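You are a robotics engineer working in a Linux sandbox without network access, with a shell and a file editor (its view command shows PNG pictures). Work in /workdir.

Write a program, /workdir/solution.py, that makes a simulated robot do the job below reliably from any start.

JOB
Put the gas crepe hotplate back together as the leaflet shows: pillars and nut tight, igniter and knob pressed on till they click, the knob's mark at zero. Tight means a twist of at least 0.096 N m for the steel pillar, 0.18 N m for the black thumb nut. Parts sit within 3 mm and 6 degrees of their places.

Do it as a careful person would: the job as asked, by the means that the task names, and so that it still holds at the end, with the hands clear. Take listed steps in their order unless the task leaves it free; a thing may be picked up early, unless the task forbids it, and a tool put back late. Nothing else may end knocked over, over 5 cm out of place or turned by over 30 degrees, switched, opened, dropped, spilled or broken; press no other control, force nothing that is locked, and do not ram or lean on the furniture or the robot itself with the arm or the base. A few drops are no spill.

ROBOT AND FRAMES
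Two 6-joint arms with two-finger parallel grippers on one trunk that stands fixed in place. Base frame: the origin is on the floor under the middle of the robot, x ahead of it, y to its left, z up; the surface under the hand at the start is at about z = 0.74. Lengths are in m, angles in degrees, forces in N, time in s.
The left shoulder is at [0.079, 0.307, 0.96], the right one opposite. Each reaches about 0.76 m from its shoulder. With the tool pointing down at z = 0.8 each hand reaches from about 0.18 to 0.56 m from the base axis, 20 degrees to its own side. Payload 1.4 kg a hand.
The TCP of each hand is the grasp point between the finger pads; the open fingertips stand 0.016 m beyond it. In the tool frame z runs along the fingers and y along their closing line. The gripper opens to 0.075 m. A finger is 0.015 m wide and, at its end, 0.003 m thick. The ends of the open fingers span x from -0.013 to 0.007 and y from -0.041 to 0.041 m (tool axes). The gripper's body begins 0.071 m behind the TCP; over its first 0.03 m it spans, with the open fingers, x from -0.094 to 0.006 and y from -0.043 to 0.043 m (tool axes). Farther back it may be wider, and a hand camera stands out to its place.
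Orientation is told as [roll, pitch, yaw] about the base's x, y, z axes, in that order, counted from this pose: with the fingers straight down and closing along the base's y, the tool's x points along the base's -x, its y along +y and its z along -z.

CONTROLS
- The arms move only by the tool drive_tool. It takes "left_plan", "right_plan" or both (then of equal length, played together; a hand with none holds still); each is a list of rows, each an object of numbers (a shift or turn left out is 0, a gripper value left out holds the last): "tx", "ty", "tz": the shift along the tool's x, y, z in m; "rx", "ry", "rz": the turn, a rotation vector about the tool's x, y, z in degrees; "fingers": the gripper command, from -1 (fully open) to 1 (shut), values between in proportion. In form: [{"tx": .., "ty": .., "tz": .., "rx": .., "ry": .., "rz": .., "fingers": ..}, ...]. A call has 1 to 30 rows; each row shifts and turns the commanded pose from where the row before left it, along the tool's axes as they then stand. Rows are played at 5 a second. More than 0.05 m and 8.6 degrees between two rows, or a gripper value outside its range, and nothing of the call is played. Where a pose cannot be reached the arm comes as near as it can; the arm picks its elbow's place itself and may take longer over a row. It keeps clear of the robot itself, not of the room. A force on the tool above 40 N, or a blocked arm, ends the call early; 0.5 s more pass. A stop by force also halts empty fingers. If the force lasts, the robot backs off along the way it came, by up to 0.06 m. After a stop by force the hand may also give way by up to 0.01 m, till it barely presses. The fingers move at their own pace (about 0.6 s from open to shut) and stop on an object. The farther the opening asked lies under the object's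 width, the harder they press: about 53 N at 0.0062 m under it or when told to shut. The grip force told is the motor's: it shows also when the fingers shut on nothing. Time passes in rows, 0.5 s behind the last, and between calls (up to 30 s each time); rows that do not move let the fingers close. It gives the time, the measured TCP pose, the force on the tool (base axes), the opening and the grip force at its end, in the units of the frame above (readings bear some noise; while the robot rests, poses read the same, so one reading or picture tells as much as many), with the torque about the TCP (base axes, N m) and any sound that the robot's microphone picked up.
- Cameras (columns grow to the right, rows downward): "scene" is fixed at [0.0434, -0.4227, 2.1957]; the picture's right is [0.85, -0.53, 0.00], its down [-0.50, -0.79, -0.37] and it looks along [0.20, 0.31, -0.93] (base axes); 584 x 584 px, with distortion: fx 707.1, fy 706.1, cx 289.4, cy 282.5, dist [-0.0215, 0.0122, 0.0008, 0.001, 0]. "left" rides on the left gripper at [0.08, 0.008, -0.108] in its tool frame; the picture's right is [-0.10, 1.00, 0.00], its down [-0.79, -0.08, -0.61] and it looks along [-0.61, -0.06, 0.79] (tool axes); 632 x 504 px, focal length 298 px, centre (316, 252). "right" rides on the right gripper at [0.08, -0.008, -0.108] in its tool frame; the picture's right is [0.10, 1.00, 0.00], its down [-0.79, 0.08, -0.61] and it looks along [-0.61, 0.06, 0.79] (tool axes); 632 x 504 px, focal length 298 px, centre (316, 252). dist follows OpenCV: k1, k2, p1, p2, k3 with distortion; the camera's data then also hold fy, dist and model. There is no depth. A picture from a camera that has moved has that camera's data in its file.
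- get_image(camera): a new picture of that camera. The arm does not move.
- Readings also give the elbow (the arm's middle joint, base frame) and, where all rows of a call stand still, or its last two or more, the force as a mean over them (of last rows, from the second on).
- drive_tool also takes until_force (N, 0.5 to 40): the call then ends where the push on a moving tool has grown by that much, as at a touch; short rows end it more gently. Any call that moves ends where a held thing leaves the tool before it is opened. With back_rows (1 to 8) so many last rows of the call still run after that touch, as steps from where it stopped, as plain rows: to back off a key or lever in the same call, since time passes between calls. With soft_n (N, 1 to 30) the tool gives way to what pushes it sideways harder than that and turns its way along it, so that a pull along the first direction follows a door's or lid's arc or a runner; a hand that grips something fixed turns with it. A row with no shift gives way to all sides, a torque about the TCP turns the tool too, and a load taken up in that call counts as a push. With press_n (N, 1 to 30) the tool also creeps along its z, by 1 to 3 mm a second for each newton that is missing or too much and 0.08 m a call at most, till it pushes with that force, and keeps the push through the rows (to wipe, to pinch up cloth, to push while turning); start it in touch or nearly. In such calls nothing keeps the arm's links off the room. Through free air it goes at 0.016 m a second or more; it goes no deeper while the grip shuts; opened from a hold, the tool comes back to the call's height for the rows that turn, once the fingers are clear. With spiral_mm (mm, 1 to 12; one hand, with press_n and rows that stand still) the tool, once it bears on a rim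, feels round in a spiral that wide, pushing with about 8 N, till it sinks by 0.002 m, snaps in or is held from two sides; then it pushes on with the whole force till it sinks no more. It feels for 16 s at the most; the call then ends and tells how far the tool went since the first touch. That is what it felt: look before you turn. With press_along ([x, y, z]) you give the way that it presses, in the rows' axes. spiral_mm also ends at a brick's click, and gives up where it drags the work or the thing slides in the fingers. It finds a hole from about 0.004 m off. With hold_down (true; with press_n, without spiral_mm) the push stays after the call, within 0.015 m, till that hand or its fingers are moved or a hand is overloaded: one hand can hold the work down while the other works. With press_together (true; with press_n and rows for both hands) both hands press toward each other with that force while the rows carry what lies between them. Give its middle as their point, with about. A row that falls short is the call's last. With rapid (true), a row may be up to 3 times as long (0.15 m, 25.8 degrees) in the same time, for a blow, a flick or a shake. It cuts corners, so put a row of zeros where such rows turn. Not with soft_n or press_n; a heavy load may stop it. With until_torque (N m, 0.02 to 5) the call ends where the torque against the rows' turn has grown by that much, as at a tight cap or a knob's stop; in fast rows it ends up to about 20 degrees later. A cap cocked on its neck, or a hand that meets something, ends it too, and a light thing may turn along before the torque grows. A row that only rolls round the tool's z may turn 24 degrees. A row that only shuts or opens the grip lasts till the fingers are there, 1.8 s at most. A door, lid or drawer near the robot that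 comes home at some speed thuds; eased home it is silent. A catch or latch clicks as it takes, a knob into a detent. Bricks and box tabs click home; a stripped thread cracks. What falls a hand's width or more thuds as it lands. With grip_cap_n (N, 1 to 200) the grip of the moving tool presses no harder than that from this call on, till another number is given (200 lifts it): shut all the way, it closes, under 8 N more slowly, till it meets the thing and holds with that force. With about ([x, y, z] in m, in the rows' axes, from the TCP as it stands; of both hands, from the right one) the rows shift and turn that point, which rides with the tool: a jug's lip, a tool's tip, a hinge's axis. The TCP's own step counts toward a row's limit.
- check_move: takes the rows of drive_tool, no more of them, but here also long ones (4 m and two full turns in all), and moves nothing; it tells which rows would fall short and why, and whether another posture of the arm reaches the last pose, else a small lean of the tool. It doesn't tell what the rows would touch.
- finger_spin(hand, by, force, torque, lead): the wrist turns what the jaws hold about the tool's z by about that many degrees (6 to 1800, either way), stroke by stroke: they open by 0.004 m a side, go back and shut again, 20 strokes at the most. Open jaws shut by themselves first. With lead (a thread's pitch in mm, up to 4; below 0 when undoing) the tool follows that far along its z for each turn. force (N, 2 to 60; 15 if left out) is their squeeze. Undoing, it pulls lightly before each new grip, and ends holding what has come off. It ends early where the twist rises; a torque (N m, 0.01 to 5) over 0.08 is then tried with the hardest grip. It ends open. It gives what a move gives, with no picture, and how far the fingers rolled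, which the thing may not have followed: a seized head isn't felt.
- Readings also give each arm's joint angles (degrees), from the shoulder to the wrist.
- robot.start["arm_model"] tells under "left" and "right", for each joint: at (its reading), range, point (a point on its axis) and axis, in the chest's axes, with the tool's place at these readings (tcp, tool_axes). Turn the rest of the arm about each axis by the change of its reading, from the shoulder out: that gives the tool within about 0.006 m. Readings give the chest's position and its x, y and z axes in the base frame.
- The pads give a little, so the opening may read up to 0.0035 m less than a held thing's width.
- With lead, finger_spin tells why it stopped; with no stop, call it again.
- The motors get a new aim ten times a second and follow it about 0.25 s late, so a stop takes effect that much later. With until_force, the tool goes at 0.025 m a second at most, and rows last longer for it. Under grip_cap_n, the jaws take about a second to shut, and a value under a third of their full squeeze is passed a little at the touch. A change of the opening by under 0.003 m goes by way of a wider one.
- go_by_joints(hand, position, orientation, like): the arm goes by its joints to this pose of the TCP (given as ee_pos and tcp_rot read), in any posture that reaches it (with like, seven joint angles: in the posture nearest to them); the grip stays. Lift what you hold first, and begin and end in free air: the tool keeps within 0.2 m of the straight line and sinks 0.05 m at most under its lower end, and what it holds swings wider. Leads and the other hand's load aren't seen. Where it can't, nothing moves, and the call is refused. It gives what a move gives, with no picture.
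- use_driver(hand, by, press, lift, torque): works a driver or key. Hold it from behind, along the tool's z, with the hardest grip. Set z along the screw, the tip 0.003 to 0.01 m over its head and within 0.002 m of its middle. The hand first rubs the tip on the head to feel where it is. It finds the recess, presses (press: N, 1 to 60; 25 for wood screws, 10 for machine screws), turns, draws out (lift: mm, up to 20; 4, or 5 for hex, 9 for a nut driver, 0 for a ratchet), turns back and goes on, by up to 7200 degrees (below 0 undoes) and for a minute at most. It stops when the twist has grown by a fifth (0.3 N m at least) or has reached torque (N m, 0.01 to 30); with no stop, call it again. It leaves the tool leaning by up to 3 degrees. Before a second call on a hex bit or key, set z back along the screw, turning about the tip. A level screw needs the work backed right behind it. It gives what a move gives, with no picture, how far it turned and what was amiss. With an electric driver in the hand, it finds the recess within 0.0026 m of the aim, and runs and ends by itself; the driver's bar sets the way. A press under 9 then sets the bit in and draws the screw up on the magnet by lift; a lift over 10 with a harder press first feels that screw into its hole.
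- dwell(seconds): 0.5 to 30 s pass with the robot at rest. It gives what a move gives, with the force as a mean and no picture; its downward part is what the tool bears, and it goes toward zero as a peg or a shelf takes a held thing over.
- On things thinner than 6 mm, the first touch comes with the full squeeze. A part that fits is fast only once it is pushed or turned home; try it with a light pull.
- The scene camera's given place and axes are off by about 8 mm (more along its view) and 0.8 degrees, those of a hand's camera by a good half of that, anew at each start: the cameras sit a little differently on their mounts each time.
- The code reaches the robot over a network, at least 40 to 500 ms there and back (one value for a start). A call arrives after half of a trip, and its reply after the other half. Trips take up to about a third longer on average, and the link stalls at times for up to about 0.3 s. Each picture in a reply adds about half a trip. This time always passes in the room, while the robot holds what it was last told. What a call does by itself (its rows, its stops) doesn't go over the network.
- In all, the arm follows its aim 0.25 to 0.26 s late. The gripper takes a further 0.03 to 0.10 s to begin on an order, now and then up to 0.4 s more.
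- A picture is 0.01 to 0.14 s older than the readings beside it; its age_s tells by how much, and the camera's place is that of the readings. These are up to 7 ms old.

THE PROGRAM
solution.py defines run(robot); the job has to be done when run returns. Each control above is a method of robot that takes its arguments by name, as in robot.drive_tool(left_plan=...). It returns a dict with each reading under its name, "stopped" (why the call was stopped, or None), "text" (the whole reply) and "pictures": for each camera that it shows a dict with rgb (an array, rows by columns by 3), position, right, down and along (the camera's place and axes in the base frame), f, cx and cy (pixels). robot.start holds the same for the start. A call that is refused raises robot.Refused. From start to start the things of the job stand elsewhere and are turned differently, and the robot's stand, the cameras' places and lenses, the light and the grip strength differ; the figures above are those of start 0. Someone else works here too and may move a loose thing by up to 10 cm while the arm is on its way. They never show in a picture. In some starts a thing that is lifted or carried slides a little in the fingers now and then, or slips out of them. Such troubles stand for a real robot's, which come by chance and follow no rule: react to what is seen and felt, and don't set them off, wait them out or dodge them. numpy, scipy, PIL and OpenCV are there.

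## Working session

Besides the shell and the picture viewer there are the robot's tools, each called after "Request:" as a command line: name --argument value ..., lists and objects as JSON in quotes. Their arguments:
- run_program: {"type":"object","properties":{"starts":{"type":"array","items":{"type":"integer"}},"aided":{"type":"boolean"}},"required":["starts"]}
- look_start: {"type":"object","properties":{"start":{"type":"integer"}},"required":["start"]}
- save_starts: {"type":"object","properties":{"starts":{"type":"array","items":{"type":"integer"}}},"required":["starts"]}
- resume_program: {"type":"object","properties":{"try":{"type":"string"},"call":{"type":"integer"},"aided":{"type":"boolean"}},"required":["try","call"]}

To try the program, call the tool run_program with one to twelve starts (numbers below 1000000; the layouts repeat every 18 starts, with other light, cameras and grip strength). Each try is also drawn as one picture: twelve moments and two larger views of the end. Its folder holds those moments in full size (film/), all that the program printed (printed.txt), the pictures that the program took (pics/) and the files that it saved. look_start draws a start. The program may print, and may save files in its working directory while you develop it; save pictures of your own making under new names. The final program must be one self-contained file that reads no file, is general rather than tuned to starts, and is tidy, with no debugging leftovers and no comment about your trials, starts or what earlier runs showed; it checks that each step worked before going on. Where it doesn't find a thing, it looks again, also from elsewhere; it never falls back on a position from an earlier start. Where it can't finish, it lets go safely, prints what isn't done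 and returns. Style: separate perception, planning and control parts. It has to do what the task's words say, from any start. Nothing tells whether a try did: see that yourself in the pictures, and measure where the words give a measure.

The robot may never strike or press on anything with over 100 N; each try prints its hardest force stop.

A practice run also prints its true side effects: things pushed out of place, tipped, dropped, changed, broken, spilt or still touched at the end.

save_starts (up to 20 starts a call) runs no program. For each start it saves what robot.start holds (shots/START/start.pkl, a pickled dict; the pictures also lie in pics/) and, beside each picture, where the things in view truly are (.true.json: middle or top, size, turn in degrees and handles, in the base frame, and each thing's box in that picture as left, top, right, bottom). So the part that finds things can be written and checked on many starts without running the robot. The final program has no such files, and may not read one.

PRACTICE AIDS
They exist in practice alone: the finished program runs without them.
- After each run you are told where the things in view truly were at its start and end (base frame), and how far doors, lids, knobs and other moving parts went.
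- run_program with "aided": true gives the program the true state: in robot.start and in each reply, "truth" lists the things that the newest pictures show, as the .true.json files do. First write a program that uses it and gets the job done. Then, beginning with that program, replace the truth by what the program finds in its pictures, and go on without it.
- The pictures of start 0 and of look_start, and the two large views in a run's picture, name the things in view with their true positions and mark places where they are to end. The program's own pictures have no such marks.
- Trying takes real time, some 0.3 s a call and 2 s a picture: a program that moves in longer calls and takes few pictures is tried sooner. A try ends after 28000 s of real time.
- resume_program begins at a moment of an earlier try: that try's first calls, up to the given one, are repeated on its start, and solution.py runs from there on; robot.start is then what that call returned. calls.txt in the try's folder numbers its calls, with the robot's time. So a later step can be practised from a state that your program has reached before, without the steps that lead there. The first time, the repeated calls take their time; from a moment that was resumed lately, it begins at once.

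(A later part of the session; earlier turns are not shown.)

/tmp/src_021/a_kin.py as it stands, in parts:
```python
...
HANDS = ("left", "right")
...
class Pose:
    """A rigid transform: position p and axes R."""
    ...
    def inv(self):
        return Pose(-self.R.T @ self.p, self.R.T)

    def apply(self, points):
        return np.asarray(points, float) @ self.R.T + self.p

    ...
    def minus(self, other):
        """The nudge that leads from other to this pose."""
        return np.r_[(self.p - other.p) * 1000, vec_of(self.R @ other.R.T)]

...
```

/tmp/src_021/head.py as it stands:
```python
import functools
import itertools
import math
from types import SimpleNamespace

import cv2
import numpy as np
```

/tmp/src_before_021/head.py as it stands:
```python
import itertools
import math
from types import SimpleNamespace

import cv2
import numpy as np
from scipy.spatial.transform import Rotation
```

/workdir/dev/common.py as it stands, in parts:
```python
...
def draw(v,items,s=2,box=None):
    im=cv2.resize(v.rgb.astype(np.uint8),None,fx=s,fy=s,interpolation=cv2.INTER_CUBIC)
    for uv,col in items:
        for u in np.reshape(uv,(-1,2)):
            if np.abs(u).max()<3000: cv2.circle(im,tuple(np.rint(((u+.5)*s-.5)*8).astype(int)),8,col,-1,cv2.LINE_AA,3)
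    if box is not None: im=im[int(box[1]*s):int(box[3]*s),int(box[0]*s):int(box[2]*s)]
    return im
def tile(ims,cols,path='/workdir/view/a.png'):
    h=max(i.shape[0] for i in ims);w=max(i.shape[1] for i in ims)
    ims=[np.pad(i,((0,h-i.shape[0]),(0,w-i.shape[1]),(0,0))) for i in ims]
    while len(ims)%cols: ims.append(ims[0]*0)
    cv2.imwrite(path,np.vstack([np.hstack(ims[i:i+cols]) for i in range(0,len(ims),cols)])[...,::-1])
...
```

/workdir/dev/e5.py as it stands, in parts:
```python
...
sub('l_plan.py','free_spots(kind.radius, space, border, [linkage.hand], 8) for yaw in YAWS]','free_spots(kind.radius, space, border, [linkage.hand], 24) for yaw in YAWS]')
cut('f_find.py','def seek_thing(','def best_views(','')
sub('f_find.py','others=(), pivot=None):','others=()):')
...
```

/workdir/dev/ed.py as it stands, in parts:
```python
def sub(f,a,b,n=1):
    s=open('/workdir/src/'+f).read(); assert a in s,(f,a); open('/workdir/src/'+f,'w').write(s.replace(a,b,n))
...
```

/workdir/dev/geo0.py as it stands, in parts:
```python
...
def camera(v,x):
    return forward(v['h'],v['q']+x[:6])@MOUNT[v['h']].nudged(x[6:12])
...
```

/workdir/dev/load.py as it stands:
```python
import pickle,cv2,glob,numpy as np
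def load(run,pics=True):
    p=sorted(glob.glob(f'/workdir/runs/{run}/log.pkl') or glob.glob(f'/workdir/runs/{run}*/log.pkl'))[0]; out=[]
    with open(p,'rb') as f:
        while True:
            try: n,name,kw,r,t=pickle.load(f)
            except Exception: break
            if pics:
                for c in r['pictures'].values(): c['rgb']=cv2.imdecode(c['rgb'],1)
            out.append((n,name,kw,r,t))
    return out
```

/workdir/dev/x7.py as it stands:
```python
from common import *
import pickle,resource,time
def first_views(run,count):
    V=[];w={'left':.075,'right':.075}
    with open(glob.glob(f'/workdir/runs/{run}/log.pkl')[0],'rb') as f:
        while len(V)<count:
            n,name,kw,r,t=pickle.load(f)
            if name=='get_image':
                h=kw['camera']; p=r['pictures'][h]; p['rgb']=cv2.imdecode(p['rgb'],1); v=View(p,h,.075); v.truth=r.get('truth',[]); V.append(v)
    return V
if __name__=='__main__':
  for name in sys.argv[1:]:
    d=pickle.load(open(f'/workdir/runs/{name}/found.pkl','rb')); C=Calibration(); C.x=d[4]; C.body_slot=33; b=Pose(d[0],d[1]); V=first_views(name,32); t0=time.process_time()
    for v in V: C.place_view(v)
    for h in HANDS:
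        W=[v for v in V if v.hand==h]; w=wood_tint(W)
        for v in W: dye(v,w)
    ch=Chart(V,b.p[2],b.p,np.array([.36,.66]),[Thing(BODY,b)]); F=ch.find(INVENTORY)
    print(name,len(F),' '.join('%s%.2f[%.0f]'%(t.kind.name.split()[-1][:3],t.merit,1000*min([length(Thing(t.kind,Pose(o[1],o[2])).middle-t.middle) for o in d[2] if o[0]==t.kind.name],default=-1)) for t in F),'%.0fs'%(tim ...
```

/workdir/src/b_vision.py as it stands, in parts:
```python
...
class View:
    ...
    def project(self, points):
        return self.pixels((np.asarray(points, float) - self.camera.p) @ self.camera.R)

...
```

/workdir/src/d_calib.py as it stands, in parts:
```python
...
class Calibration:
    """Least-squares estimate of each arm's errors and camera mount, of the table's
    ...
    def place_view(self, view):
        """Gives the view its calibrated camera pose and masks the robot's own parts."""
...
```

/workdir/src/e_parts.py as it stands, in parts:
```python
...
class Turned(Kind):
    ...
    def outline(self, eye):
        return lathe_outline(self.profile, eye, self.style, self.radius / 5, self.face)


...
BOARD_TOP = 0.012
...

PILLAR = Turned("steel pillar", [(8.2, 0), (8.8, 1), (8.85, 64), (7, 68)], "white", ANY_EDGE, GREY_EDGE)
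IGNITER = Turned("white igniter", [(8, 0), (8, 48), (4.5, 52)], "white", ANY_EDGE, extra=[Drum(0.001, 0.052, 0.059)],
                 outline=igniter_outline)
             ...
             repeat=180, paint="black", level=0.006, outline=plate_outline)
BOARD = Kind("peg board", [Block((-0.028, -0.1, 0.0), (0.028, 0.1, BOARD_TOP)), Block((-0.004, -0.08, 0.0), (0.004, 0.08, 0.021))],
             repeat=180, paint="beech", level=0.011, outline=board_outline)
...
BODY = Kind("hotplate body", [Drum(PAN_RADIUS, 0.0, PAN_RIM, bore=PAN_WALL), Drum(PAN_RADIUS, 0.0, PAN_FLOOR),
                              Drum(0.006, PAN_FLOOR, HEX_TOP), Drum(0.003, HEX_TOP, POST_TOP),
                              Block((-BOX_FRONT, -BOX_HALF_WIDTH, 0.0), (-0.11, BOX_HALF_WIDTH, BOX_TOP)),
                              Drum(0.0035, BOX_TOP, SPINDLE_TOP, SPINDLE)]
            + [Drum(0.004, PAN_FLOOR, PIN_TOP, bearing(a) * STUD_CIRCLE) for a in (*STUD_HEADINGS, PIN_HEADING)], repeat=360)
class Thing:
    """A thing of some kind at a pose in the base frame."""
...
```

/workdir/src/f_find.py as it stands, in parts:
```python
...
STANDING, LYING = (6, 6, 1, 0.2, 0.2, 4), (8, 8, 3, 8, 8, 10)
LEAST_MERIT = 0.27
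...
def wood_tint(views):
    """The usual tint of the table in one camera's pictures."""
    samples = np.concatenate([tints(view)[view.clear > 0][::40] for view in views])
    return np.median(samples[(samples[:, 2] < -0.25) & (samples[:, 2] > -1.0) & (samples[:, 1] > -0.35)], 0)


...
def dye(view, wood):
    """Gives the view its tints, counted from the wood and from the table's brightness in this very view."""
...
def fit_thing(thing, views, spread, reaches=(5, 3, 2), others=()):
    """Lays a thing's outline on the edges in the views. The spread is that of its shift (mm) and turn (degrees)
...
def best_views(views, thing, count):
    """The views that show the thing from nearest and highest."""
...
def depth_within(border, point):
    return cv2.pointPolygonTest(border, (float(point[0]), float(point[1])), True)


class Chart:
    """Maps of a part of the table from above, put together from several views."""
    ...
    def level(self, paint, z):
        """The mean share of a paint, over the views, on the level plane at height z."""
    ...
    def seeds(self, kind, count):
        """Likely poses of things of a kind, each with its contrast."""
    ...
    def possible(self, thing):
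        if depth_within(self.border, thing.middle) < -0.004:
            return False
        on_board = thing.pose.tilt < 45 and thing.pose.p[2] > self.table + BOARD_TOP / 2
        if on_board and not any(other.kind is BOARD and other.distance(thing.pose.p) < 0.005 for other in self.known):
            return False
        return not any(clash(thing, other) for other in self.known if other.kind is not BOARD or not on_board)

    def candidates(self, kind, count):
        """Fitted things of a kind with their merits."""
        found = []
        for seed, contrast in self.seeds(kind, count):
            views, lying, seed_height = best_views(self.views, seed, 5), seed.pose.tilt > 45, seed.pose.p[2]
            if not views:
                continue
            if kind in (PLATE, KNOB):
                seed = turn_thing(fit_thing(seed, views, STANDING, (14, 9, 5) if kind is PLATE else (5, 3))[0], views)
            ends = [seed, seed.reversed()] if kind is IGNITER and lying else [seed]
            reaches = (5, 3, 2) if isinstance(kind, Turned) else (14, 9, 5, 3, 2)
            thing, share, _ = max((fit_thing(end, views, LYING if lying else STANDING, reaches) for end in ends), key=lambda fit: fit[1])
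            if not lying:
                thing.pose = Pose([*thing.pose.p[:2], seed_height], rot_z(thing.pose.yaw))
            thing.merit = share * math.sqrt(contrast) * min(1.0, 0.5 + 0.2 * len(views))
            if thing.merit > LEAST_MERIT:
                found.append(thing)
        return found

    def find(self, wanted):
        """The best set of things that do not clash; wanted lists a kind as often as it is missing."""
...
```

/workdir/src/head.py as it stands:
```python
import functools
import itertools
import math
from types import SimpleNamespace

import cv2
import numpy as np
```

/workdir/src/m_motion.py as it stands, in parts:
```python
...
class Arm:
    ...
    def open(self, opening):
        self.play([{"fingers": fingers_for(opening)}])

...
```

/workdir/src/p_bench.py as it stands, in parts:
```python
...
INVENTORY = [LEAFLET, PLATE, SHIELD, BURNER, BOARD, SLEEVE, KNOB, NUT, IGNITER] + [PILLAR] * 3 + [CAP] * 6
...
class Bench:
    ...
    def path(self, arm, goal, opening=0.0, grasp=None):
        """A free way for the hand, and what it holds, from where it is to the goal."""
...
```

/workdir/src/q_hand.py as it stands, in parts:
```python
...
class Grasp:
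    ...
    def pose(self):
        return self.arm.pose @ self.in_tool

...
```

```bash
cd /workdir; cat src/l_plan.py
```

```text
# ======================================================================================
# Planning: holds, and the legs by which a part gets to its seat
# ======================================================================================

YAWS = np.arange(0, 360, 10)
STAGING_COST, DRAG_COST, TROUBLE_COST = 2.5, 10.0, 3.0
STROKE_REACH, BODY_SHIFT = 0.705, 0.041
SHIELD_FLARE = 8.0

# For each kind: the width between the pads, the height of the fingertips over its foot, and the grip force.
GRIPS = {PILLAR: (0.018, 0.040, 42), IGNITER: (0.016, 0.031, 30), SLEEVE: (0.025, 0.005, 35), NUT: (0.027, 0.0065, 40),
         CAP: (0.0255, 0.004, 35), KNOB: (0.035, 0.006, 35), BURNER: (0.0355, 0.0118, 200), SHIELD: (0.005, 0.006, 200),
         PLATE: (0.005, None, 200), POST: (0.012, 0.022, 200), NOZZLE: (0.024, 0.004, 15)}

# For each kind, over its seat: the top of its peg, and a height that it gets under only by going on.
FITS = {PILLAR: (0.010, 0.0065), IGNITER: (0.012, 0.006), SHIELD: (0.054, 0.009), SLEEVE: (0.0505, 0.004), BURNER: (0.0305, 0.004),
        NUT: (0.012, 0.008), CAP: (0.009, 0.004), PLATE: (0.007, 0.007), KNOB: (0.012, 0.006)}


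class Hold:
    """A way to hold a part: the tool's pose in the part's frame, before a turn about the part's axis.

    A hold that drags has the shut fingers lying on the part's top."""

    def __init__(self, kind, tool, cost=0.0, drags=False):
        self.kind, self.tool, self.cost, self.drags = kind, tool, cost, drags
        self.width, _, self.force = GRIPS[kind]
        self.opening = 0.0 if drags else self.width + (0.014 if kind in (SHIELD, PLATE) else 0.012)

    def at(self, pose, yaw):
        return pose @ Pose(R=rot_z(yaw)) @ self.tool

    @property
    def blindness(self):
        """The cost of seeing a small part from the side, where its distance is hard to tell."""
        slant = angle_between(self.tool.R @ -MOUNT["left"].p, -UP)
        return (max(slant - 64, 0) / 7.5) ** 2 if isinstance(self.kind, Turned) else 0.0

    def way_out(self, pose, yaw):
        """The direction in which the open fingers come off the part."""
        return pose.R @ rot_z(yaw) @ HANDLES[0].R[:, 2] if self.kind is PLATE else UP


def pinch(point, lean, pad):
    """The leaning tool that has a point (x, z) of its pads at this point."""
    R = tool_axes(0, lean)
    return Pose(point - R @ [pad[0], 0.0, pad[1]], R)


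def holds_of(kind):
    height = GRIPS[kind][1]
    if kind in (PILLAR, IGNITER):
        return [Hold(kind, pinch(UP * (height + 0.012 * (60 < lean < 80)), lean, (-0.003, 0.016 if abs(lean) < 80 else 0.012)))
                for lean in (-100, -90, -55, -50, -45, -40, -20, -10, 0, 10, 20, 30, 37, 44, 50, 55, 60, 65, 70, 90, 100)]
    if kind is POST:
        return [Hold(kind, pinch(UP * height, lean, (-0.003, 0.008))) for lean in (30, 37, 44, 50, 55)]
    if kind is PLATE:
        return [Hold(kind, HANDLES[0] @ Pose(R=rot_z(turn)) @ pinch(np.array([HANDLE_LEG, 0, -0.031]), lean, (-0.002, 0.0165)),
                     abs(lean - 20) / 30) for turn in (0, 180) for lean in (5, 15, 25, 35, 45)]
    corners = [(lean, (-0.003 + 0.007 * np.clip(lean / 30, -1, 1), 0.017)) for lean in (-38, -30, -20, -10, 0, 10, 20, 30, 37, 44, 50, 54)]
    if kind is SHIELD:
        walls = [Pose([0.0, side * 0.077, height], rot_x(-side * SHIELD_FLARE)) for side in (-1, 1)]
        return [Hold(kind, wall @ pinch(np.zeros(3), lean, pad)) for lean, pad in corners for wall in walls]
    return [Hold(kind, pinch(UP * height, lean, pad)) for lean, pad in corners]


def drags_of(kind):
    """The flat of the fingers on the far half of a part's top: this reaches farther than any pinch."""
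    top = np.array([0.006, 0.0, HUB_TOP if kind is BURNER else kind.height])
    axes = [tool_axes(0, lean) @ rot_z(roll) for lean in (42, 48, 53, 57, 60, 63, 65) for roll in (-90, 90)]
    return [Hold(kind, Pose(top - R @ [-0.003, 0.0, 0.016] + UP * 0.0035, R), drags=True) for R in axes]


HOLDS = {kind: holds_of(kind) for kind in GRIPS}
DRAGS = {kind: drags_of(kind) for kind in (SLEEVE, BURNER, NUT, CAP, KNOB)}


def tool_costs(linkage, tools, balls, space, rises=(0.0, 0.02, 0.045), lift=0.015):
    """How awkward it is to bring the tool down to each pose, the last lift of the way straight; infinite where it cannot be done.

    An elbow that is nearly straight is dear, because the motors then sense forces that are not there."""
    leans = np.array([angle_between(tool.R[:, 2], -UP) for tool in tools])
    margins = np.array([joint_margin(linkage.joints(tool)) if lean < 72 else 0 for tool, lean in zip(tools, leans)])
    costs, good = np.full(len(tools), math.inf), np.nonzero(margins > 1.5)[0]
    if len(good):
        tools = [tools[k] for k in good]
        lifted = np.array([linkage.joints(tool.raised(lift)) for tool in tools])
        margins = np.minimum(margins[good], [joint_margin(q) for q in lifted])
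        bends = np.minimum(lifted[:, 2], [linkage.joints(tool)[2] for tool in tools])
        gap, floor = (np.reshape(gaps, (len(good), -1)).min(1) for gaps in space.gaps(balls, [t.raised(z) for t in tools for z in rises]))
        low = np.array([space.table + 0.008 - (tool.apply(HAND_BALLS[:, :3])[:, 2] - HAND_BALLS[:, 3]).min() for tool in tools])
        own = own_gaps(linkage.hand, balls, tools)
        terms = [leans[good] / 35, (14 - margins) / 9, (LEAST_BEND + 3 - bends) / 3, (0.008 - gap) / 0.004, low / 0.004, (0.012 - own) / 0.008]
        total = np.sum(np.maximum(terms, 0) ** 2, 0) + [TROUBLE_COST * space.troubles(linkage.hand, tool) for tool in tools]
        costs[good] = np.where((gap > 0.001) & (floor > 0.0012) & (margins > 0.8) & (own > -0.004), total, math.inf)
    return costs


def levelled(pose):
    """The pose of a lying round part, rolled so that its y axis is level."""
    y = unit(np.cross(UP, pose.R[:, 2]))
    return Pose(pose.p, np.c_[np.cross(y, pose.R[:, 2]), y, pose.R[:, 2]]) if pose.tilt > 45 else pose


def hold_costs(linkage, holds, pose, space, lift=0.015):
    """The cost of each hold, at each yaw, on a part with this pose."""
    kind, costs = holds[0].kind, np.full((len(holds), len(YAWS)), math.inf)
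    step = 180 if pose.tilt > 45 or kind in (PLATE, NOZZLE) else 60 if kind is BURNER and not holds[0].drags else 10
    if length((pose.p - arm_base(linkage.hand))[:2]) < 0.77 + kind.radius:
        for row, hold in enumerate(holds):
            tools = [hold.at(pose, yaw) for yaw in YAWS[::step // 10]]
            costs[row, ::step // 10] = hold.cost + tool_costs(linkage, tools, gripper_balls(hold.opening), space, lift=lift)
    return costs


class Leg:
    """One carry of a part by one hand, to its seat or to a stop on the table."""

    def __init__(self, hand, thing, hold, yaw, goal, cost):
        self.hand, self.thing, self.hold, self.yaw, self.goal, self.cost, self.final = hand, thing, hold, yaw, goal, cost, False


def best_leg(hand, thing, goal, first, second):
    """The leg by the cheapest hold that suits the tables of costs at both of its ends."""
    period = thing.kind.repeat // 10 or 1
    first, second = (costs.reshape(len(costs), -1, period) for costs in (first, second))
    total = first.min(1) + second.min(1)
    row, offset = np.unravel_index(np.argmin(total), total.shape)
    pick, place = (YAWS[np.argmin(costs[row, :, offset]) * period + offset] for costs in (first, second))
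    return Leg(hand, thing, HOLDS[thing.kind][row], pick, goal @ Pose(R=rot_z(place - pick)), total[row, offset])


def free_spots(radius, space, border, hands, count):
    """Places on the table, well apart, where a part can be left between two legs."""
    points = np.array([(x, y, space.table) for x in np.arange(0.26, 0.72, 0.02) for y in np.arange(-0.7, 0.7, 0.02)])
    room = np.min([thing.distance(points + UP * 0.004) for thing in space.things], 0) - radius
    room = np.minimum(room, [depth_within(border, point) - radius for point in points])
    reach = np.max([np.linalg.norm((points - arm_base(hand))[:, :2], axis=1) for hand in hands], 0)
    worth = np.where((room > 0.012) & (reach < 0.68), np.minimum(room, 0.06) - 0.25 * np.abs(reach - 0.45), -math.inf)
    spots = []
    while len(spots) < count and np.isfinite(worth.max()):
        spots.append(points[np.argmax(worth)])
        worth[np.linalg.norm(points - spots[-1], axis=1) < 0.05] = -math.inf
    return spots


def laid(kind, spot, turn):
    """The pose of a long part that lies on its side over a spot."""
    return Pose(spot, rot_z(turn)) @ Pose([-kind.height / 2, 0.0, kind.radius], rot_y(90))


def plan_put_down(linkage, kind, in_tool, opening, space, border):
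    """A free place on the table for a held part, standing if that can be done; None if there is none."""
    standing = [Pose(spot, rot_z(yaw)) for spot in free_spots(kind.radius, space, border, [linkage.hand], 24) for yaw in YAWS]
    lying = [laid(kind, spot, yaw) @ Pose(R=rot_z(roll)) for spot in free_spots(kind.height / 2, space, border, [linkage.hand], 4)
             for yaw in YAWS[::3] for roll in YAWS if kind in (PILLAR, IGNITER)]
    for poses in filter(None, (standing, lying)):
        costs = tool_costs(linkage, [pose @ in_tool.inv() for pose in poses], gripper_balls(opening), space)
        if np.isfinite(costs.min()):
            return poses[int(np.argmin(costs))]
    return None


class Route:
    """The ways in which one part can get from where it is to a seat."""

    def __init__(self, linkages, thing, seat, space, border):
        thing.pose = levelled(thing.pose)
        self.linkages, self.thing, self.seat, self.space, self.border = linkages, thing, seat, space.without(thing), border
        self.picks = {hand: self.costs(hand, thing.pose) for hand in HANDS}
        blindness = np.array([[hold.blindness] for hold in HOLDS[thing.kind]])
        self.places = {hand: self.costs(hand, seat, FITS[thing.kind][0] + 0.005) + blindness for hand in HANDS}

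    def costs(self, hand, pose, lift=0.015):
        return hold_costs(self.linkages[hand], HOLDS[self.thing.kind], pose, self.space, lift)

    def direct(self):
        for hand in HANDS:
            leg = best_leg(hand, self.thing, self.seat, self.picks[hand], self.places[hand])
            leg.final = True
            yield leg

    def staged(self, first, second):
        """Legs that stand the part on the table, from where the second hand takes it on."""
        thing = self.thing
        for spot in free_spots(thing.kind.radius, self.space, self.border, (first, second), 8):
            stops = {hand: self.costs(hand, Pose(spot)) for hand in {first, second}}
            for steps in range(thing.kind.repeat // 10 or 1):
                there, onward = (np.roll(stops[hand], -steps, 1) for hand in (first, second))
                leg = best_leg(first, thing, Pose(spot, rot_z(10 * steps)), self.picks[first], there)
                leg.cost += STAGING_COST + best_leg(second, thing, self.seat, onward, self.places[second]).cost
                yield leg

    def relaid(self, hand):
        """Legs that lay a lying part down elsewhere, from where it can be stood up."""
        thing, kind = self.thing, self.thing.kind
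        spots = free_spots(kind.height / 2, self.space, self.border, [hand], 8)
        standing = np.min([self.costs(hand, Pose(spot)) for spot in spots] or [self.places[hand]], 0)
        for spot, turn in itertools.product(spots, range(0, 360, 30)):
            pose = laid(kind, spot, turn)
            there = self.costs(hand, pose)
            leg = best_leg(hand, thing, pose, self.picks[hand], there)
            leg.cost += 2 * STAGING_COST + best_leg(hand, thing, pose, there, standing).cost
            yield leg

    def dragged(self, hand):
        """Legs that draw a far part nearer."""
        thing, linkage, holds = self.thing, self.linkages[hand], DRAGS[self.thing.kind]
        inward = (arm_base(hand) - thing.pose.p)[:2]
        first = hold_costs(linkage, holds, thing.pose, self.space) if length(inward) > 0.68 else np.full(1, math.inf)
        for turn, way in itertools.product((0, -25, 25), (0.055, 0.03)) if np.isfinite(first.min()) else ():
            goal = thing.pose.shifted(bearing(heading(inward) + turn) * way)
            lane = np.linspace(thing.pose.p, goal.p, 6)[1:] + UP * 0.005
            if all(other.distance(lane).min() > thing.kind.radius + 0.004 for other in self.space.things):
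                total = np.maximum(first, hold_costs(linkage, holds, goal, self.space))
                row, column = np.unravel_index(np.argmin(total), total.shape)
                yield Leg(hand, thing, holds[row], YAWS[column], goal, DRAG_COST + total[row, column] / 4 + abs(turn) / 20 - 20 * way)

    def first_leg(self):
        """The first leg of the cheapest way, or None."""
        thing, legs = self.thing, list(self.direct())

        def dearer_than(cost):
            return min(leg.cost for leg in legs) > cost

        for first, second in itertools.product(HANDS, HANDS):
            if dearer_than(self.picks[first].min() + self.places[second].min() + STAGING_COST + 1):
                legs += self.staged(first, second)
        if np.isfinite(min(costs.min() for costs in self.places.values())):
            for hand in HANDS:
                if thing.pose.tilt > 45 and dearer_than(self.picks[hand].min() + 2 * STAGING_COST + 6):
                    legs += self.relaid(hand)
            if thing.pose.tilt < 45 and thing.kind in DRAGS and min(costs.min() for costs in self.picks.values()) > 6:
                legs += self.dragged(nearest_hand(thing.pose.p))
        best = min(legs, key=lambda leg: leg.cost)
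        return best if np.isfinite(best.cost) else None


def plan_stroke(linkage, kind, pose, space):
    """The hold with the widest free swing about a part's axis: its worth, itself, and the yaws at which its strokes begin and end."""
    options = []
    for hold in HOLDS[kind]:
        balls = gripper_balls(hold.opening)
        costs = tool_costs(linkage, [hold.at(pose, yaw) for yaw in range(0, 360, 5)], balls, space, (0.0,), 0.005)
        free = costs < min(costs.min() + 1.6, 1e9)
        for start in np.nonzero(free & ~np.roll(free, 1))[0]:
            run = int(np.argmin(np.roll(free, -start))) - 1
            middle, half = 5 * start + 2.5 * run, min(2.5 * run, 100)
            if run > 2:
                options.append((math.log(half) - 0.25 * costs.min() - 0.06 * hold.blindness, hold, middle + half, middle - half))
    return max(options, key=lambda option: option[0], default=None)


def reach_to(point):
    return min(length((point - arm_base(hand))[:2]) for hand in HANDS)


def plan_body_shift(linkages, body, space):
    """The leg that slides the body, by its post, so that its farthest stud can be worked on; None if there is no need or way."""
    stud = max(((body @ seat).p for seat in SEATS[PILLAR]), key=reach_to)
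    if reach_to(stud) < STROKE_REACH:
        return None
    rim = body.apply(np.concatenate([solid.corners for solid in BODY.solids[1:5]]) * [1, 1, 0] + UP * 0.01)
    others = [thing for thing in space.things if thing.kind is not BODY]
    shifts = [bearing(a) * BODY_SHIFT * share for a in range(130, 231, 5) for share in (1.0, 0.85, 0.7)]
    post = Thing(POST, body.raised(PAN_FLOOR))
    post.seat = Pose(UP * PAN_FLOOR)
    for shift in sorted(shifts, key=lambda shift: reach_to(stud + shift)):
        if all(other.distance(rim + shift * share).min() > 0.005 for other in others for share in (0.5, 0.75, 1.0)):
            hand = nearest_hand(stud + shift)
            costs = hold_costs(linkages[hand], HOLDS[POST], post.pose, space) + np.abs(wrap(YAWS + body.yaw - heading(-shift))) / 20
            row, column = np.unravel_index(np.argmin(costs), costs.shape)
            if np.isfinite(costs[row, column]):
                return Leg(hand, post, HOLDS[POST][row], YAWS[column], post.pose.shifted(shift), costs[row, column])
    return None


def plan_burner_turn(linkages, burner, turn, space):
    """The leg that turns the seated burner by so many degrees, held across one of its nozzles; None if there is no way."""
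    legs = []
    for hand, point in itertools.product(HANDS, NOZZLES):
        spoke = Pose(point, rot_z(heading(point)))
        nozzle, goal = Thing(NOZZLE, burner.pose @ spoke), burner.pose @ Pose(R=rot_z(turn)) @ spoke
        nozzle.seat = burner.seat @ spoke
        costs = sum(hold_costs(linkages[hand], HOLDS[NOZZLE], pose, space.without(burner)) for pose in (nozzle.pose, goal))
        row, column = np.unravel_index(np.argmin(costs), costs.shape)
        legs.append(Leg(hand, nozzle, HOLDS[NOZZLE][row], YAWS[column], goal, costs[row, column]))
    return min((leg for leg in legs if np.isfinite(leg.cost)), key=lambda leg: leg.cost, default=None)


class Hunt:
    """Where a hidden peg may be, given the covariance (square mm) of the aim and the places at which a part did not go on."""

    OFFSETS = np.array([(x, y, 0.0) for x in np.arange(-7, 7.1, 0.4) for y in np.arange(-7, 7.1, 0.4)]) / 1000

    def __init__(self, covariance):
        offsets = self.OFFSETS[:, :2] * 1000
        self.belief = (1 + (offsets @ np.linalg.inv(covariance) * offsets).sum(1) / 3) ** -2.5

    def nearness(self, offset):
        return np.exp(-(np.linalg.norm(self.OFFSETS - offset, axis=1) / 0.0011) ** 3)

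    def next_after(self, miss):
        self.belief *= 1 - 0.85 * self.nearness(miss)
        return max(self.OFFSETS, key=lambda offset: self.belief @ self.nearness(offset))
```

```bash
cd /workdir/dev; cat common.py; cat > x13.py <<'E'
from x7 import *
name=sys.argv[1]
d=pickle.load(open(f'/workdir/runs/{name}/found.pkl','rb')); C=Calibration(); C.x=d[4]; C.body_slot=33; b=Pose(d[0],d[1]); V=first_views(name,int(sys.argv[2]) if len(sys.argv)>2 else 32)
for v in V: C.place_view(v)
for h in HANDS:
    W=[v for v in V if v.hand==h]; w=wood_tint(W)
    for v in W: dye(v,w)
ch=Chart(V,b.p[2],b.p,np.array([.36,.66]),[Thing(BODY,b)]); F=ch.find(INVENTORY)
for t in F:
    if t.kind in (PILLAR,IGNITER,BOARD): print(t.kind.name,t.pose.p,round(t.pose.tilt),round(t.merit,2),depth_within(ch.border,t.middle))
T={}
for v in V:
    for t in v.truth:
        if t['name'] in ('steel pillar','white igniter','peg board'): T[(t['name'],tuple(np.round(t['centre'],2)))]=(t['centre'],t['tilt'])
for k,v in T.items(): print(k[0],v)
print(ch.border.reshape(-1,2))
ims=[ch.wood,ch.level('white',ch.table+PILLAR.level),ch.level('white',ch.table+PILLAR.level+BOARD_TOP),ch.level('white',ch.table+.014)]
im=np.concatenate([np.uint8(np.clip(i,0,1)*255)[::-1,::-1][150:,:330] for i in ims],1)
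cv2.imwrite('/workdir/view/a.png',im)
print(ch.corner)
ch.known=[t for t in ch.known if t.kind not in (PILLAR,IGNITER)]
for s,c in ch.seeds(PILLAR,6): print('seed',s.pose.p,round(s.pose.tilt),round(c,2))
for t in ch.candidates(PILLAR,6): print('cand',t.pose.p,round(t.pose.tilt),round(t.merit,2))
E
PYTHONPATH=. python3 x13.py 021_start131
```

```text
import sys,glob
for _f in ['head.py']+sorted(x.split('/')[-1] for x in glob.glob('/workdir/src/[a-y]_*.py')):
    exec(compile(open('/workdir/src/'+_f).read(),'/workdir/src/'+_f,'exec'))
from load import load
np.set_printoptions(precision=4,suppress=True,linewidth=170)
def views(run):
    V=[];w={'left':.075,'right':.075}
    for n,name,kw,r,t in load(run):
        for h in HANDS: w[h]=r.get(h+'_width',w[h])
        if name!='get_image' or kw['camera']=='scene': continue
        h=kw['camera']; v=View(r['pictures'][h],h,w[h]); v.n=n; v.truth=r.get('truth'); V.append(v)
    return V
def draw(v,items,s=2,box=None):
    im=cv2.resize(v.rgb.astype(np.uint8),None,fx=s,fy=s,interpolation=cv2.INTER_CUBIC)
    for uv,col in items:
        for u in np.reshape(uv,(-1,2)):
            if np.abs(u).max()<3000: cv2.circle(im,tuple(np.rint(((u+.5)*s-.5)*8).astype(int)),8,col,-1,cv2.LINE_AA,3)
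    if box is not None: im=im[int(box[1]*s):int(box[3]*s),int(box[0]*s):int(box[2]*s)]
    return im
def tile(ims,cols,path='/workdir/view/a.png'):
    h=max(i.shape[0] for i in ims);w=max(i.shape[1] for i in ims)
    ims=[np.pad(i,((0,h-i.shape[0]),(0,w-i.shape[1]),(0,0))) for i in ims]
    while len(ims)%cols: ims.append(ims[0]*0)
    cv2.imwrite(path,np.vstack([np.hstack(ims[i:i+cols]) for i in range(0,len(ims),cols)])[...,::-1])
def ortho_img(v,pose,x0,x1,y0,y1,z,res=.00025):
    """top view: rows = +x downward, cols = +y"""
    X,Y=np.meshgrid(np.arange(x0,x1,res),np.arange(y0,y1,res),indexing='ij')
    return cv2.remap(v.rgb,np.float32(v.project(pose.apply(np.stack([X,Y,0*X+z],-1)))),None,1)
def plot(curves,xr,yr,size=200):
    im=np.full((size,size,3),255,np.uint8); f=lambda x,y:np.c_[(np.array(x)-xr[0])/(xr[1]-xr[0])*size,(yr[1]-np.array(y))/(yr[1]-yr[0])*size].astype(np.int32)
    cv2.rectangle(im,(0,0),(size-1,size-1),(0,0,0))
    for x,y,c in curves: cv2.polylines(im,[f(x,y)],False,c,1,cv2.LINE_AA)
    return im
def calibrated(run,hands=('left',),count=5):
    V=views(run); C=Calibration(); first=True
    for h in hands:
        W=[v for v in V if v.hand==h][:count]; C.learn_mount(W)
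        if first: C.put_body(Pose(find_red_box(W[0],C.table)+[.145,0,0]),15,6); first=False
        for v in W: C.place_view(v); C.sight_body(v); C.solve(True)
    return C
def find_red_box(v,t): return max(red_patches(v,t),key=lambda p:-abs(p[1]))
def dbg(*a,**k): print(*[np.round(np.array(x,float),2).tolist() if isinstance(x,list) else x for x in a])Traceback (most recent call last):
  File "/workdir/dev/x13.py", line 1, in <module>
    from x7 import *
  File "/workdir/dev/x7.py", line 1, in <module>
    from common import *
  File "/workdir/dev/common.py", line 3, in <module>
    exec(compile(open('/workdir/src/'+_f).read(),'/workdir/src/'+_f,'exec'))
    ~~~~^^^^^^^^^^^^^^^^^^^^^^^^^^^^^^^^^^^^^^^^^^^^^^^^^^^^^^^^^^^^^^^^^^^^
  File "/workdir/src/head.py", line 6, in <module>
    import cv2
ModuleNotFoundError: No module named 'cv2'
```

View /workdir/view/a.png

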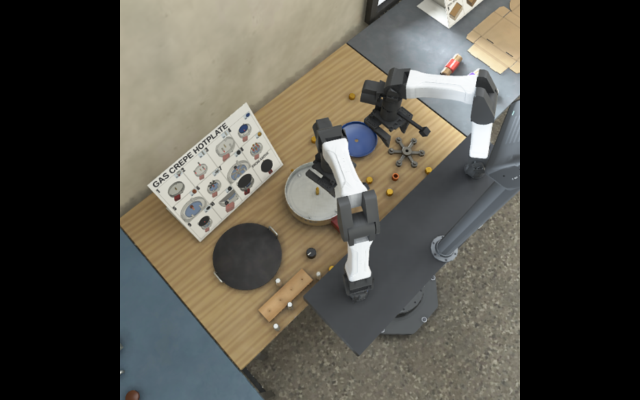

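```bash
cd /workdir/dev; echo $PYTHONPATH; python3 x13.py 021_start131
```

```text
peg board [0.2194 0.4566 0.741 ] 0 0.53 0.07150860081911233
white igniter [0.1872 0.3369 0.741 ] 0 0.48 0.039997679561294075
steel pillar [0.1788 0.473  0.741 ] 0 0.4 0.030777692004072453
steel pillar [0.1465 0.3352 0.7528] 91 0.36 -0.001278092661238251
steel pillar [0.1615 0.5506 0.741 ] 0 0.34 0.013107617253960223
steel pillar ([0.163, 0.553, 0.774], 0)
steel pillar ([0.181, 0.476, 0.774], 0)
steel pillar ([0.264, 0.452, 0.774], 0)
white igniter ([0.19, 0.339, 0.769], 0)
[[ 0.7593  0.1332]
 [ 0.6953  0.7132]
 [ 0.6573  0.7152]
 [ 0.5013  0.7172]
 [ 0.1933  0.7192]
 [ 0.1593  0.7192]
 [ 0.1533  0.7172]
 [ 0.1513  0.7152]
 [ 0.1493  0.7112]
 [ 0.1453 -0.0288]
 [ 0.1453 -0.3448]
 [ 0.1573 -0.4708]
 [ 0.1753 -0.4748]
 [ 0.2773 -0.4768]
 [ 0.6613 -0.4788]
 [ 0.7593 -0.4788]]
[ 0.0413 -0.5288]
seed [0.2613 0.4492 0.741 ] 0 0.88
seed [0.1773 0.4732 0.741 ] 0 0.86
seed [0.5973 0.5632 0.741 ] 0 0.62
seed [ 0.7493 -0.2948  0.741 ] 0 0.62
seed [0.1613 0.5512 0.741 ] 0 0.57
seed [ 0.7513 -0.0088  0.741 ] 0 0.52
seed [0.1508 0.3534 0.752 ] 90 0.67
seed [0.6233 0.5472 0.752 ] 90 0.6
seed [0.1508 0.3354 0.752 ] 90 0.59
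seed [0.6393 0.5452 0.752 ] 90 0.59
seed [0.1488 0.3694 0.752 ] 90 0.57
seed [0.6053 0.5472 0.752 ] 90 0.56
cand [0.2625 0.4491 0.741 ] 0 0.32
cand [0.1788 0.473  0.741 ] 0 0.4
cand [0.1615 0.5506 0.741 ] 0 0.34
cand [0.146  0.3527 0.7517] 91 0.35
cand [0.1465 0.3352 0.7528] 91 0.36
```

View /workdir/view/a.png

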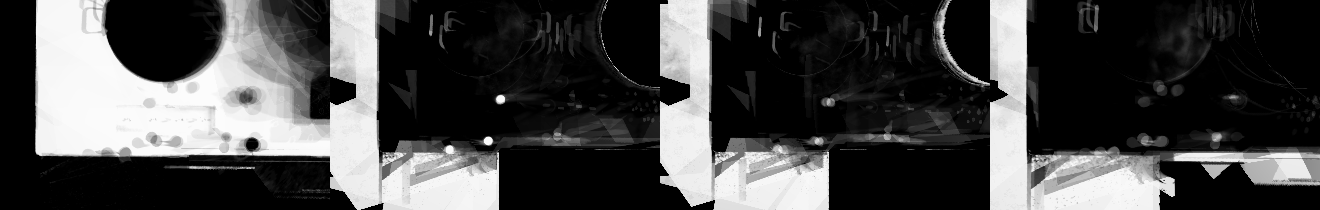

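```bash
cd /workdir/dev; cat >> x13.py <<'E'
ims=[]
for s,c in list(ch.seeds(PILLAR,2))[:2]:
    W=best_views(ch.views,s,5); th,share,cnt=fit_thing(s,W,STANDING); print(share,cnt,th.pose.minus(s.pose))
    for v in W:
        uv=v.project(th.pose.apply(PILLAR.outline(th.pose.inv().apply(v.camera.p)).points)); m=uv.mean(0)
        print('  ',fit_thing(s,[v],STANDING)[1:],fit_thing(s,[v],STANDING)[0].pose.minus(s.pose)*1)
        ims.append(draw(v,[(uv,(0,255,0))],3,(max(0,m[0]-45),max(0,m[1]-45),m[0]+45,m[1]+45)))
tile(ims,5)
E
python3 x13.py 021_start131 | tail -12
```

```text
0.3464667748146393 341 [ 1.191  -0.1307 -2.4855 -0.0321 -0.1145  0.0301]
   (0.4691266046054121, 69) [-0.347  -0.4698 -0.1997 -0.0797 -0.0206  0.0032]
   (0.3446294344388522, 65) [-0.114  -1.3184 -0.1704 -0.0071 -0.0342  0.0028]
   (0.668247167614923, 69) [ 2.1095 -1.2132  0.2212 -0.0555 -0.0152 -0.0002]
   (0.3852429597274117, 69) [ 0.4667  1.7938 -0.1673  0.0065 -0.0377 -0.0002]
   (0.43020010685575183, 69) [-1.367   0.014  -0.1329 -0.0044 -0.0335 -0.0007]
0.4322730790323286 335 [ 1.4905 -0.2158 -1.8085 -0.1583  0.0835 -0.0326]
   (0.5963886887279909, 67) [ 0.9858 -0.3446  0.0453 -0.0049 -0.018  -0.0002]
   (0.4307692307692308, 65) [-0.6404  0.1563 -0.0149  0.0562  0.029  -0.0005]
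   (0.6719318219085237, 67) [ 2.213   3.1418  0.6096  0.0164  0.0499 -0.0046]
   (0.6064342100228837, 67) [ 0.2081  0.9334 -0.2163 -0.0431  0.0988  0.0009]
   (0.7558685985963736, 67) [ 1.6356 -1.3866  0.3469 -0.0528  0.0987  0.0017]
```

View /workdir/view/a.png

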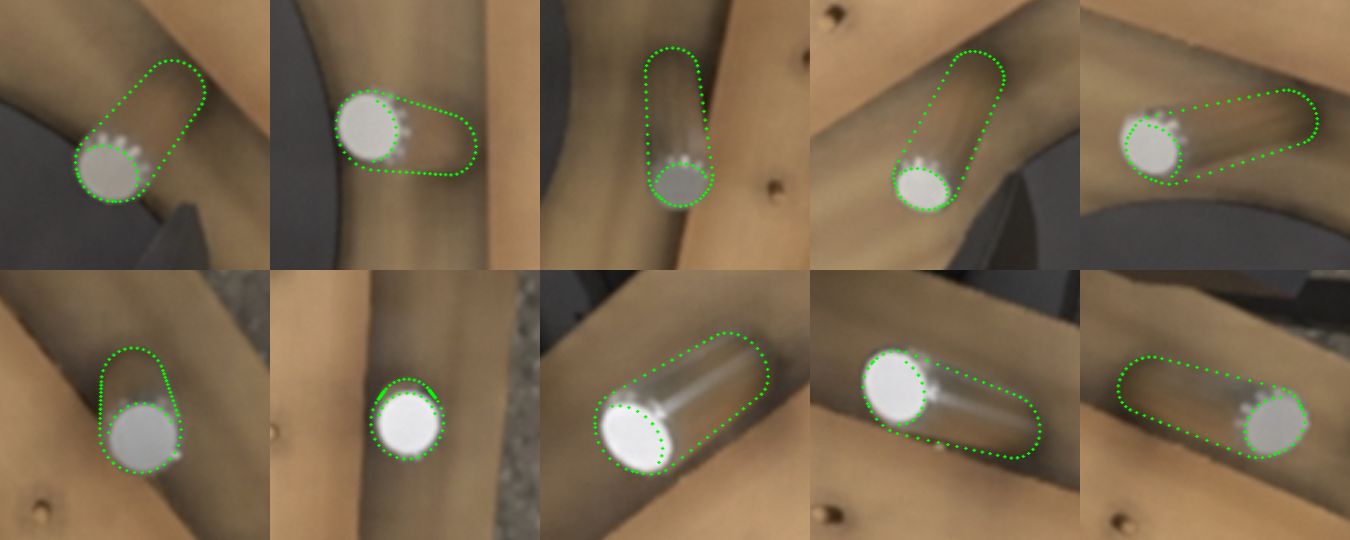

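```bash
cd /workdir/dev; cat ed.py; cat > /tmp/e1.py <<'E'
import sys; sys.path.insert(0,'/workdir/dev')
from ed import *
sub('f_find.py','''        if depth_within(self.border, thing.middle) < -0.004:''','''        if depth_within(self.border, thing.middle) < (0.005 if thing.pose.tilt > 45 else -0.004):''')
sub('f_find.py','''            thing.merit = share * math.sqrt(contrast) * min(1.0, 0.5 + 0.2 * len(views))
            if thing.merit > LEAST_MERIT:''','''            thing.merit = (share * math.sqrt(contrast) + 0.5 * max(contrast - 0.7, 0.0)) * min(1.0, 0.5 + 0.2 * len(views))
            if thing.merit > LEAST_MERIT and self.possible(thing):''')
E
python3 /tmp/e1.py; (python3 x7.py 021_start127 021_start128 021_start129 021_start131 021_start132 021_start133 > /tmp/o1 &  python3 x7.py 021_start134 021_start135 021_start139 021_start140 021_start141 021_start144 > /tmp/o2; wait); cat /tmp/o1 /tmp/o2; cat p14.py
```

```text
def sub(f,a,b,n=1):
    s=open('/workdir/src/'+f).read(); assert a in s,(f,a); open('/workdir/src/'+f,'w').write(s.replace(a,b,n))
def cut(f,a,b,new):
    """replace from marker a up to (not including) marker b (None: end of file)"""
    s=open('/workdir/src/'+f).read(); i=s.index(a); j=len(s) if b is None else s.index(b,i+1); open('/workdir/src/'+f,'w').write(s[:i]+new+s[j:])
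021_start127 17 pla0.51[2] shi0.56[0] bur0.76[1] boa0.66[1] sle0.65[0] kno0.58[0] nut0.55[2] ign0.80[1] pil0.44[1] pil0.42[1] pil0.38[1] cap0.73[0] cap0.70[0] cap0.65[1] cap0.61[1] cap0.56[2] cap0.48[1] 34s 222
021_start128 18 lea0.51[4] pla0.70[0] shi0.56[0] bur0.73[0] boa0.69[0] sle0.58[0] nut0.83[0] kno0.55[0] ign0.69[0] pil0.58[0] pil0.54[0] pil0.51[0] cap0.66[0] cap0.64[0] cap0.64[0] cap0.61[0] cap0.59[0] cap0.58[0] 28s 329
021_start129 18 lea0.49[0] pla0.65[0] shi0.59[0] bur0.76[0] boa0.47[0] sle0.62[0] nut0.74[0] kno0.45[0] pil0.64[0] pil0.55[0] ign0.54[1] pil0.43[0] cap0.72[0] cap0.65[0] cap0.55[0] cap0.54[0] cap0.51[0] cap0.46[0] 26s 333
021_start131 18 lea0.49[0] pla0.72[0] shi0.64[0] bur0.77[0] boa0.53[0] sle0.53[0] nut0.87[0] kno0.58[0] ign0.51[0] pil0.48[0] pil0.41[1] pil0.34[79] cap0.90[0] cap0.69[0] cap0.68[0] cap0.68[0] cap0.57[0] cap0.53[1] 30s 333
021_start132 18 lea0.46[0] pla0.78[0] shi0.64[0] bur0.78[0] boa0.55[1] sle0.60[0] nut0.74[0] kno0.55[1] ign0.56[2] pil0.50[2] pil0.36[1] pil0.35[2] cap0.75[0] cap0.70[0] cap0.68[0] cap0.65[0] cap0.64[0] cap0.61[0] 29s 335
021_start133 18 lea0.56[0] pla0.68[0] shi0.52[0] bur0.81[0] boa0.60[0] sle0.56[0] nut0.82[0] kno0.52[0] pil0.61[0] pil0.61[0] ign0.56[9] pil0.50[0] cap0.83[0] cap0.77[0] cap0.74[0] cap0.70[0] cap0.51[0] cap0.45[0] 29s 335
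021_start134 17 lea0.46[6] pla0.77[0] shi0.62[2] bur0.62[0] boa0.48[2] sle0.56[1] nut0.78[2] kno0.51[1] ign0.62[1] pil0.56[1] pil0.54[3] pil0.45[5] cap0.77[0] cap0.75[1] cap0.66[1] cap0.60[1] cap0.57[0] 33s 218
021_start135 18 lea0.50[0] pla0.65[0] shi0.62[0] bur0.68[0] boa0.59[0] sle0.47[0] kno0.66[0] nut0.54[0] ign0.80[0] pil0.65[0] pil0.54[0] pil0.41[4] cap0.76[0] cap0.64[0] cap0.59[0] cap0.57[0] cap0.54[0] cap0.45[0] 28s 328
021_start139 18 lea0.51[0] pla0.82[0] shi0.33[2] bur0.31[0] boa0.50[0] sle0.45[2] nut0.57[0] kno0.55[0] pil0.64[0] pil0.60[0] pil0.54[0] ign0.50[0] cap0.61[1] cap0.46[1] cap0.45[0] cap0.44[0] cap0.40[3] cap0.33[0] 27s 330
021_start140 18 lea0.46[0] pla0.79[0] shi0.61[0] bur0.68[0] boa0.59[0] sle0.74[0] nut0.75[0] kno0.46[0] pil0.73[0] ign0.71[0] pil0.46[0] pil0.46[2] cap0.68[0] cap0.68[0] cap0.66[0] cap0.64[0] cap0.63[0] cap0.56[0] 29s 335
021_start141 18 lea0.33[57] pla0.59[0] shi0.49[0] bur0.65[0] boa0.45[2] sle0.68[0] nut0.73[0] kno0.41[0] pil0.56[0] pil0.53[0] ign0.47[3] pil0.41[0] cap0.81[0] cap0.79[0] cap0.75[0] cap0.68[0] cap0.67[0] cap0.57[0] 31s 336
021_start144 18 lea0.39[0] pla0.68[1] shi0.63[0] bur0.67[0] boa0.41[0] sle0.67[0] nut0.57[0] kno0.51[2] pil0.63[2] pil0.59[1] ign0.43[0] pil0.35[0] cap0.59[0] cap0.55[0] cap0.49[0] cap0.47[0] cap0.46[0] cap0.41[0] 28s 336
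from layouts import *
import time
L={h:Linkage(h,np.zeros(10)) for h in HANDS}
def lean(T): return round(angle_between(T.R[:,2],-UP))
only=[k for k in SEATS if k.name.split()[-1][:3] in sys.argv[1].split(',')] or list(SEATS)
for n in map(int,sys.argv[2:]):
    b,F,d=layout(n); t0=time.time(); o=[]
    border=d[3] if len(d)>3 else np.float32(b.apply([[-.25,-.6,0],[.4,-.6,0],[.4,.6,0],[-.25,.6,0]])[:,None,:2])
    for kind,seats in SEATS.items():
        todo=[t for t in F if t.kind is kind]
        for seat in seats:
            if not todo: o.append('MISSING'); continue
            th=min(todo,key=lambda t:(t.pose.tilt>45,length(t.middle-b.p))); todo.remove(th); S=b@seat; txt=kind.name.split()[-1][:3]+':'
            if kind is KNOB: th.pose=th.pose@Pose(R=rot_z(n*100))
            if th.pose.tilt>45:
                bo=[t for t in F if t.kind is BOARD][0]
                th.pose=min((th,th.reversed()),key=lambda t:bo.distance(t.pose.p)).pose; txt+='L'
                th.pose=Pose(th.pose.p,turn_onto(th.pose.R[:,2],th.pose.R[:,2]*[1,1,0])@th.pose.R) if th.middle[2]-b.p[2]<.0122 else th.pose
                th.pose=th.pose.raised(max(0,b.p[2]+kind.radius-th.middle[2]))
            if kind in only:
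              for k in range(4):
                sp=Space(b.p[2],F+[Thing(BODY,b)]); g=Route(L,th,S,sp,border).first_leg()
                if g is None: txt+='NONE'; break
                txt+='%s%s%d/%d'%(g.hand[0],'D'*g.hold.drags,lean(g.hold.at(th.pose,g.yaw)),lean(g.hold.at(g.goal,g.yaw)))+'(%.1f)'%g.cost+('' if g.final else '>'); th.pose=g.goal
                if g.final: break
            th.pose=S
            if kind not in only: continue
            if kind in(PILLAR,NUT):
                st=[plan_stroke(L[h],kind,S,sp.without(th)) for h in HANDS]; txt+='['+','.join('%d@%d'%(x[2]-x[3],lean(x[1].tool)) if x else '-' for x in st)+']'
            o.append(txt)
    print(n,' '.join(o),'%.0fs'%(time.time()-t0),flush=True)
```

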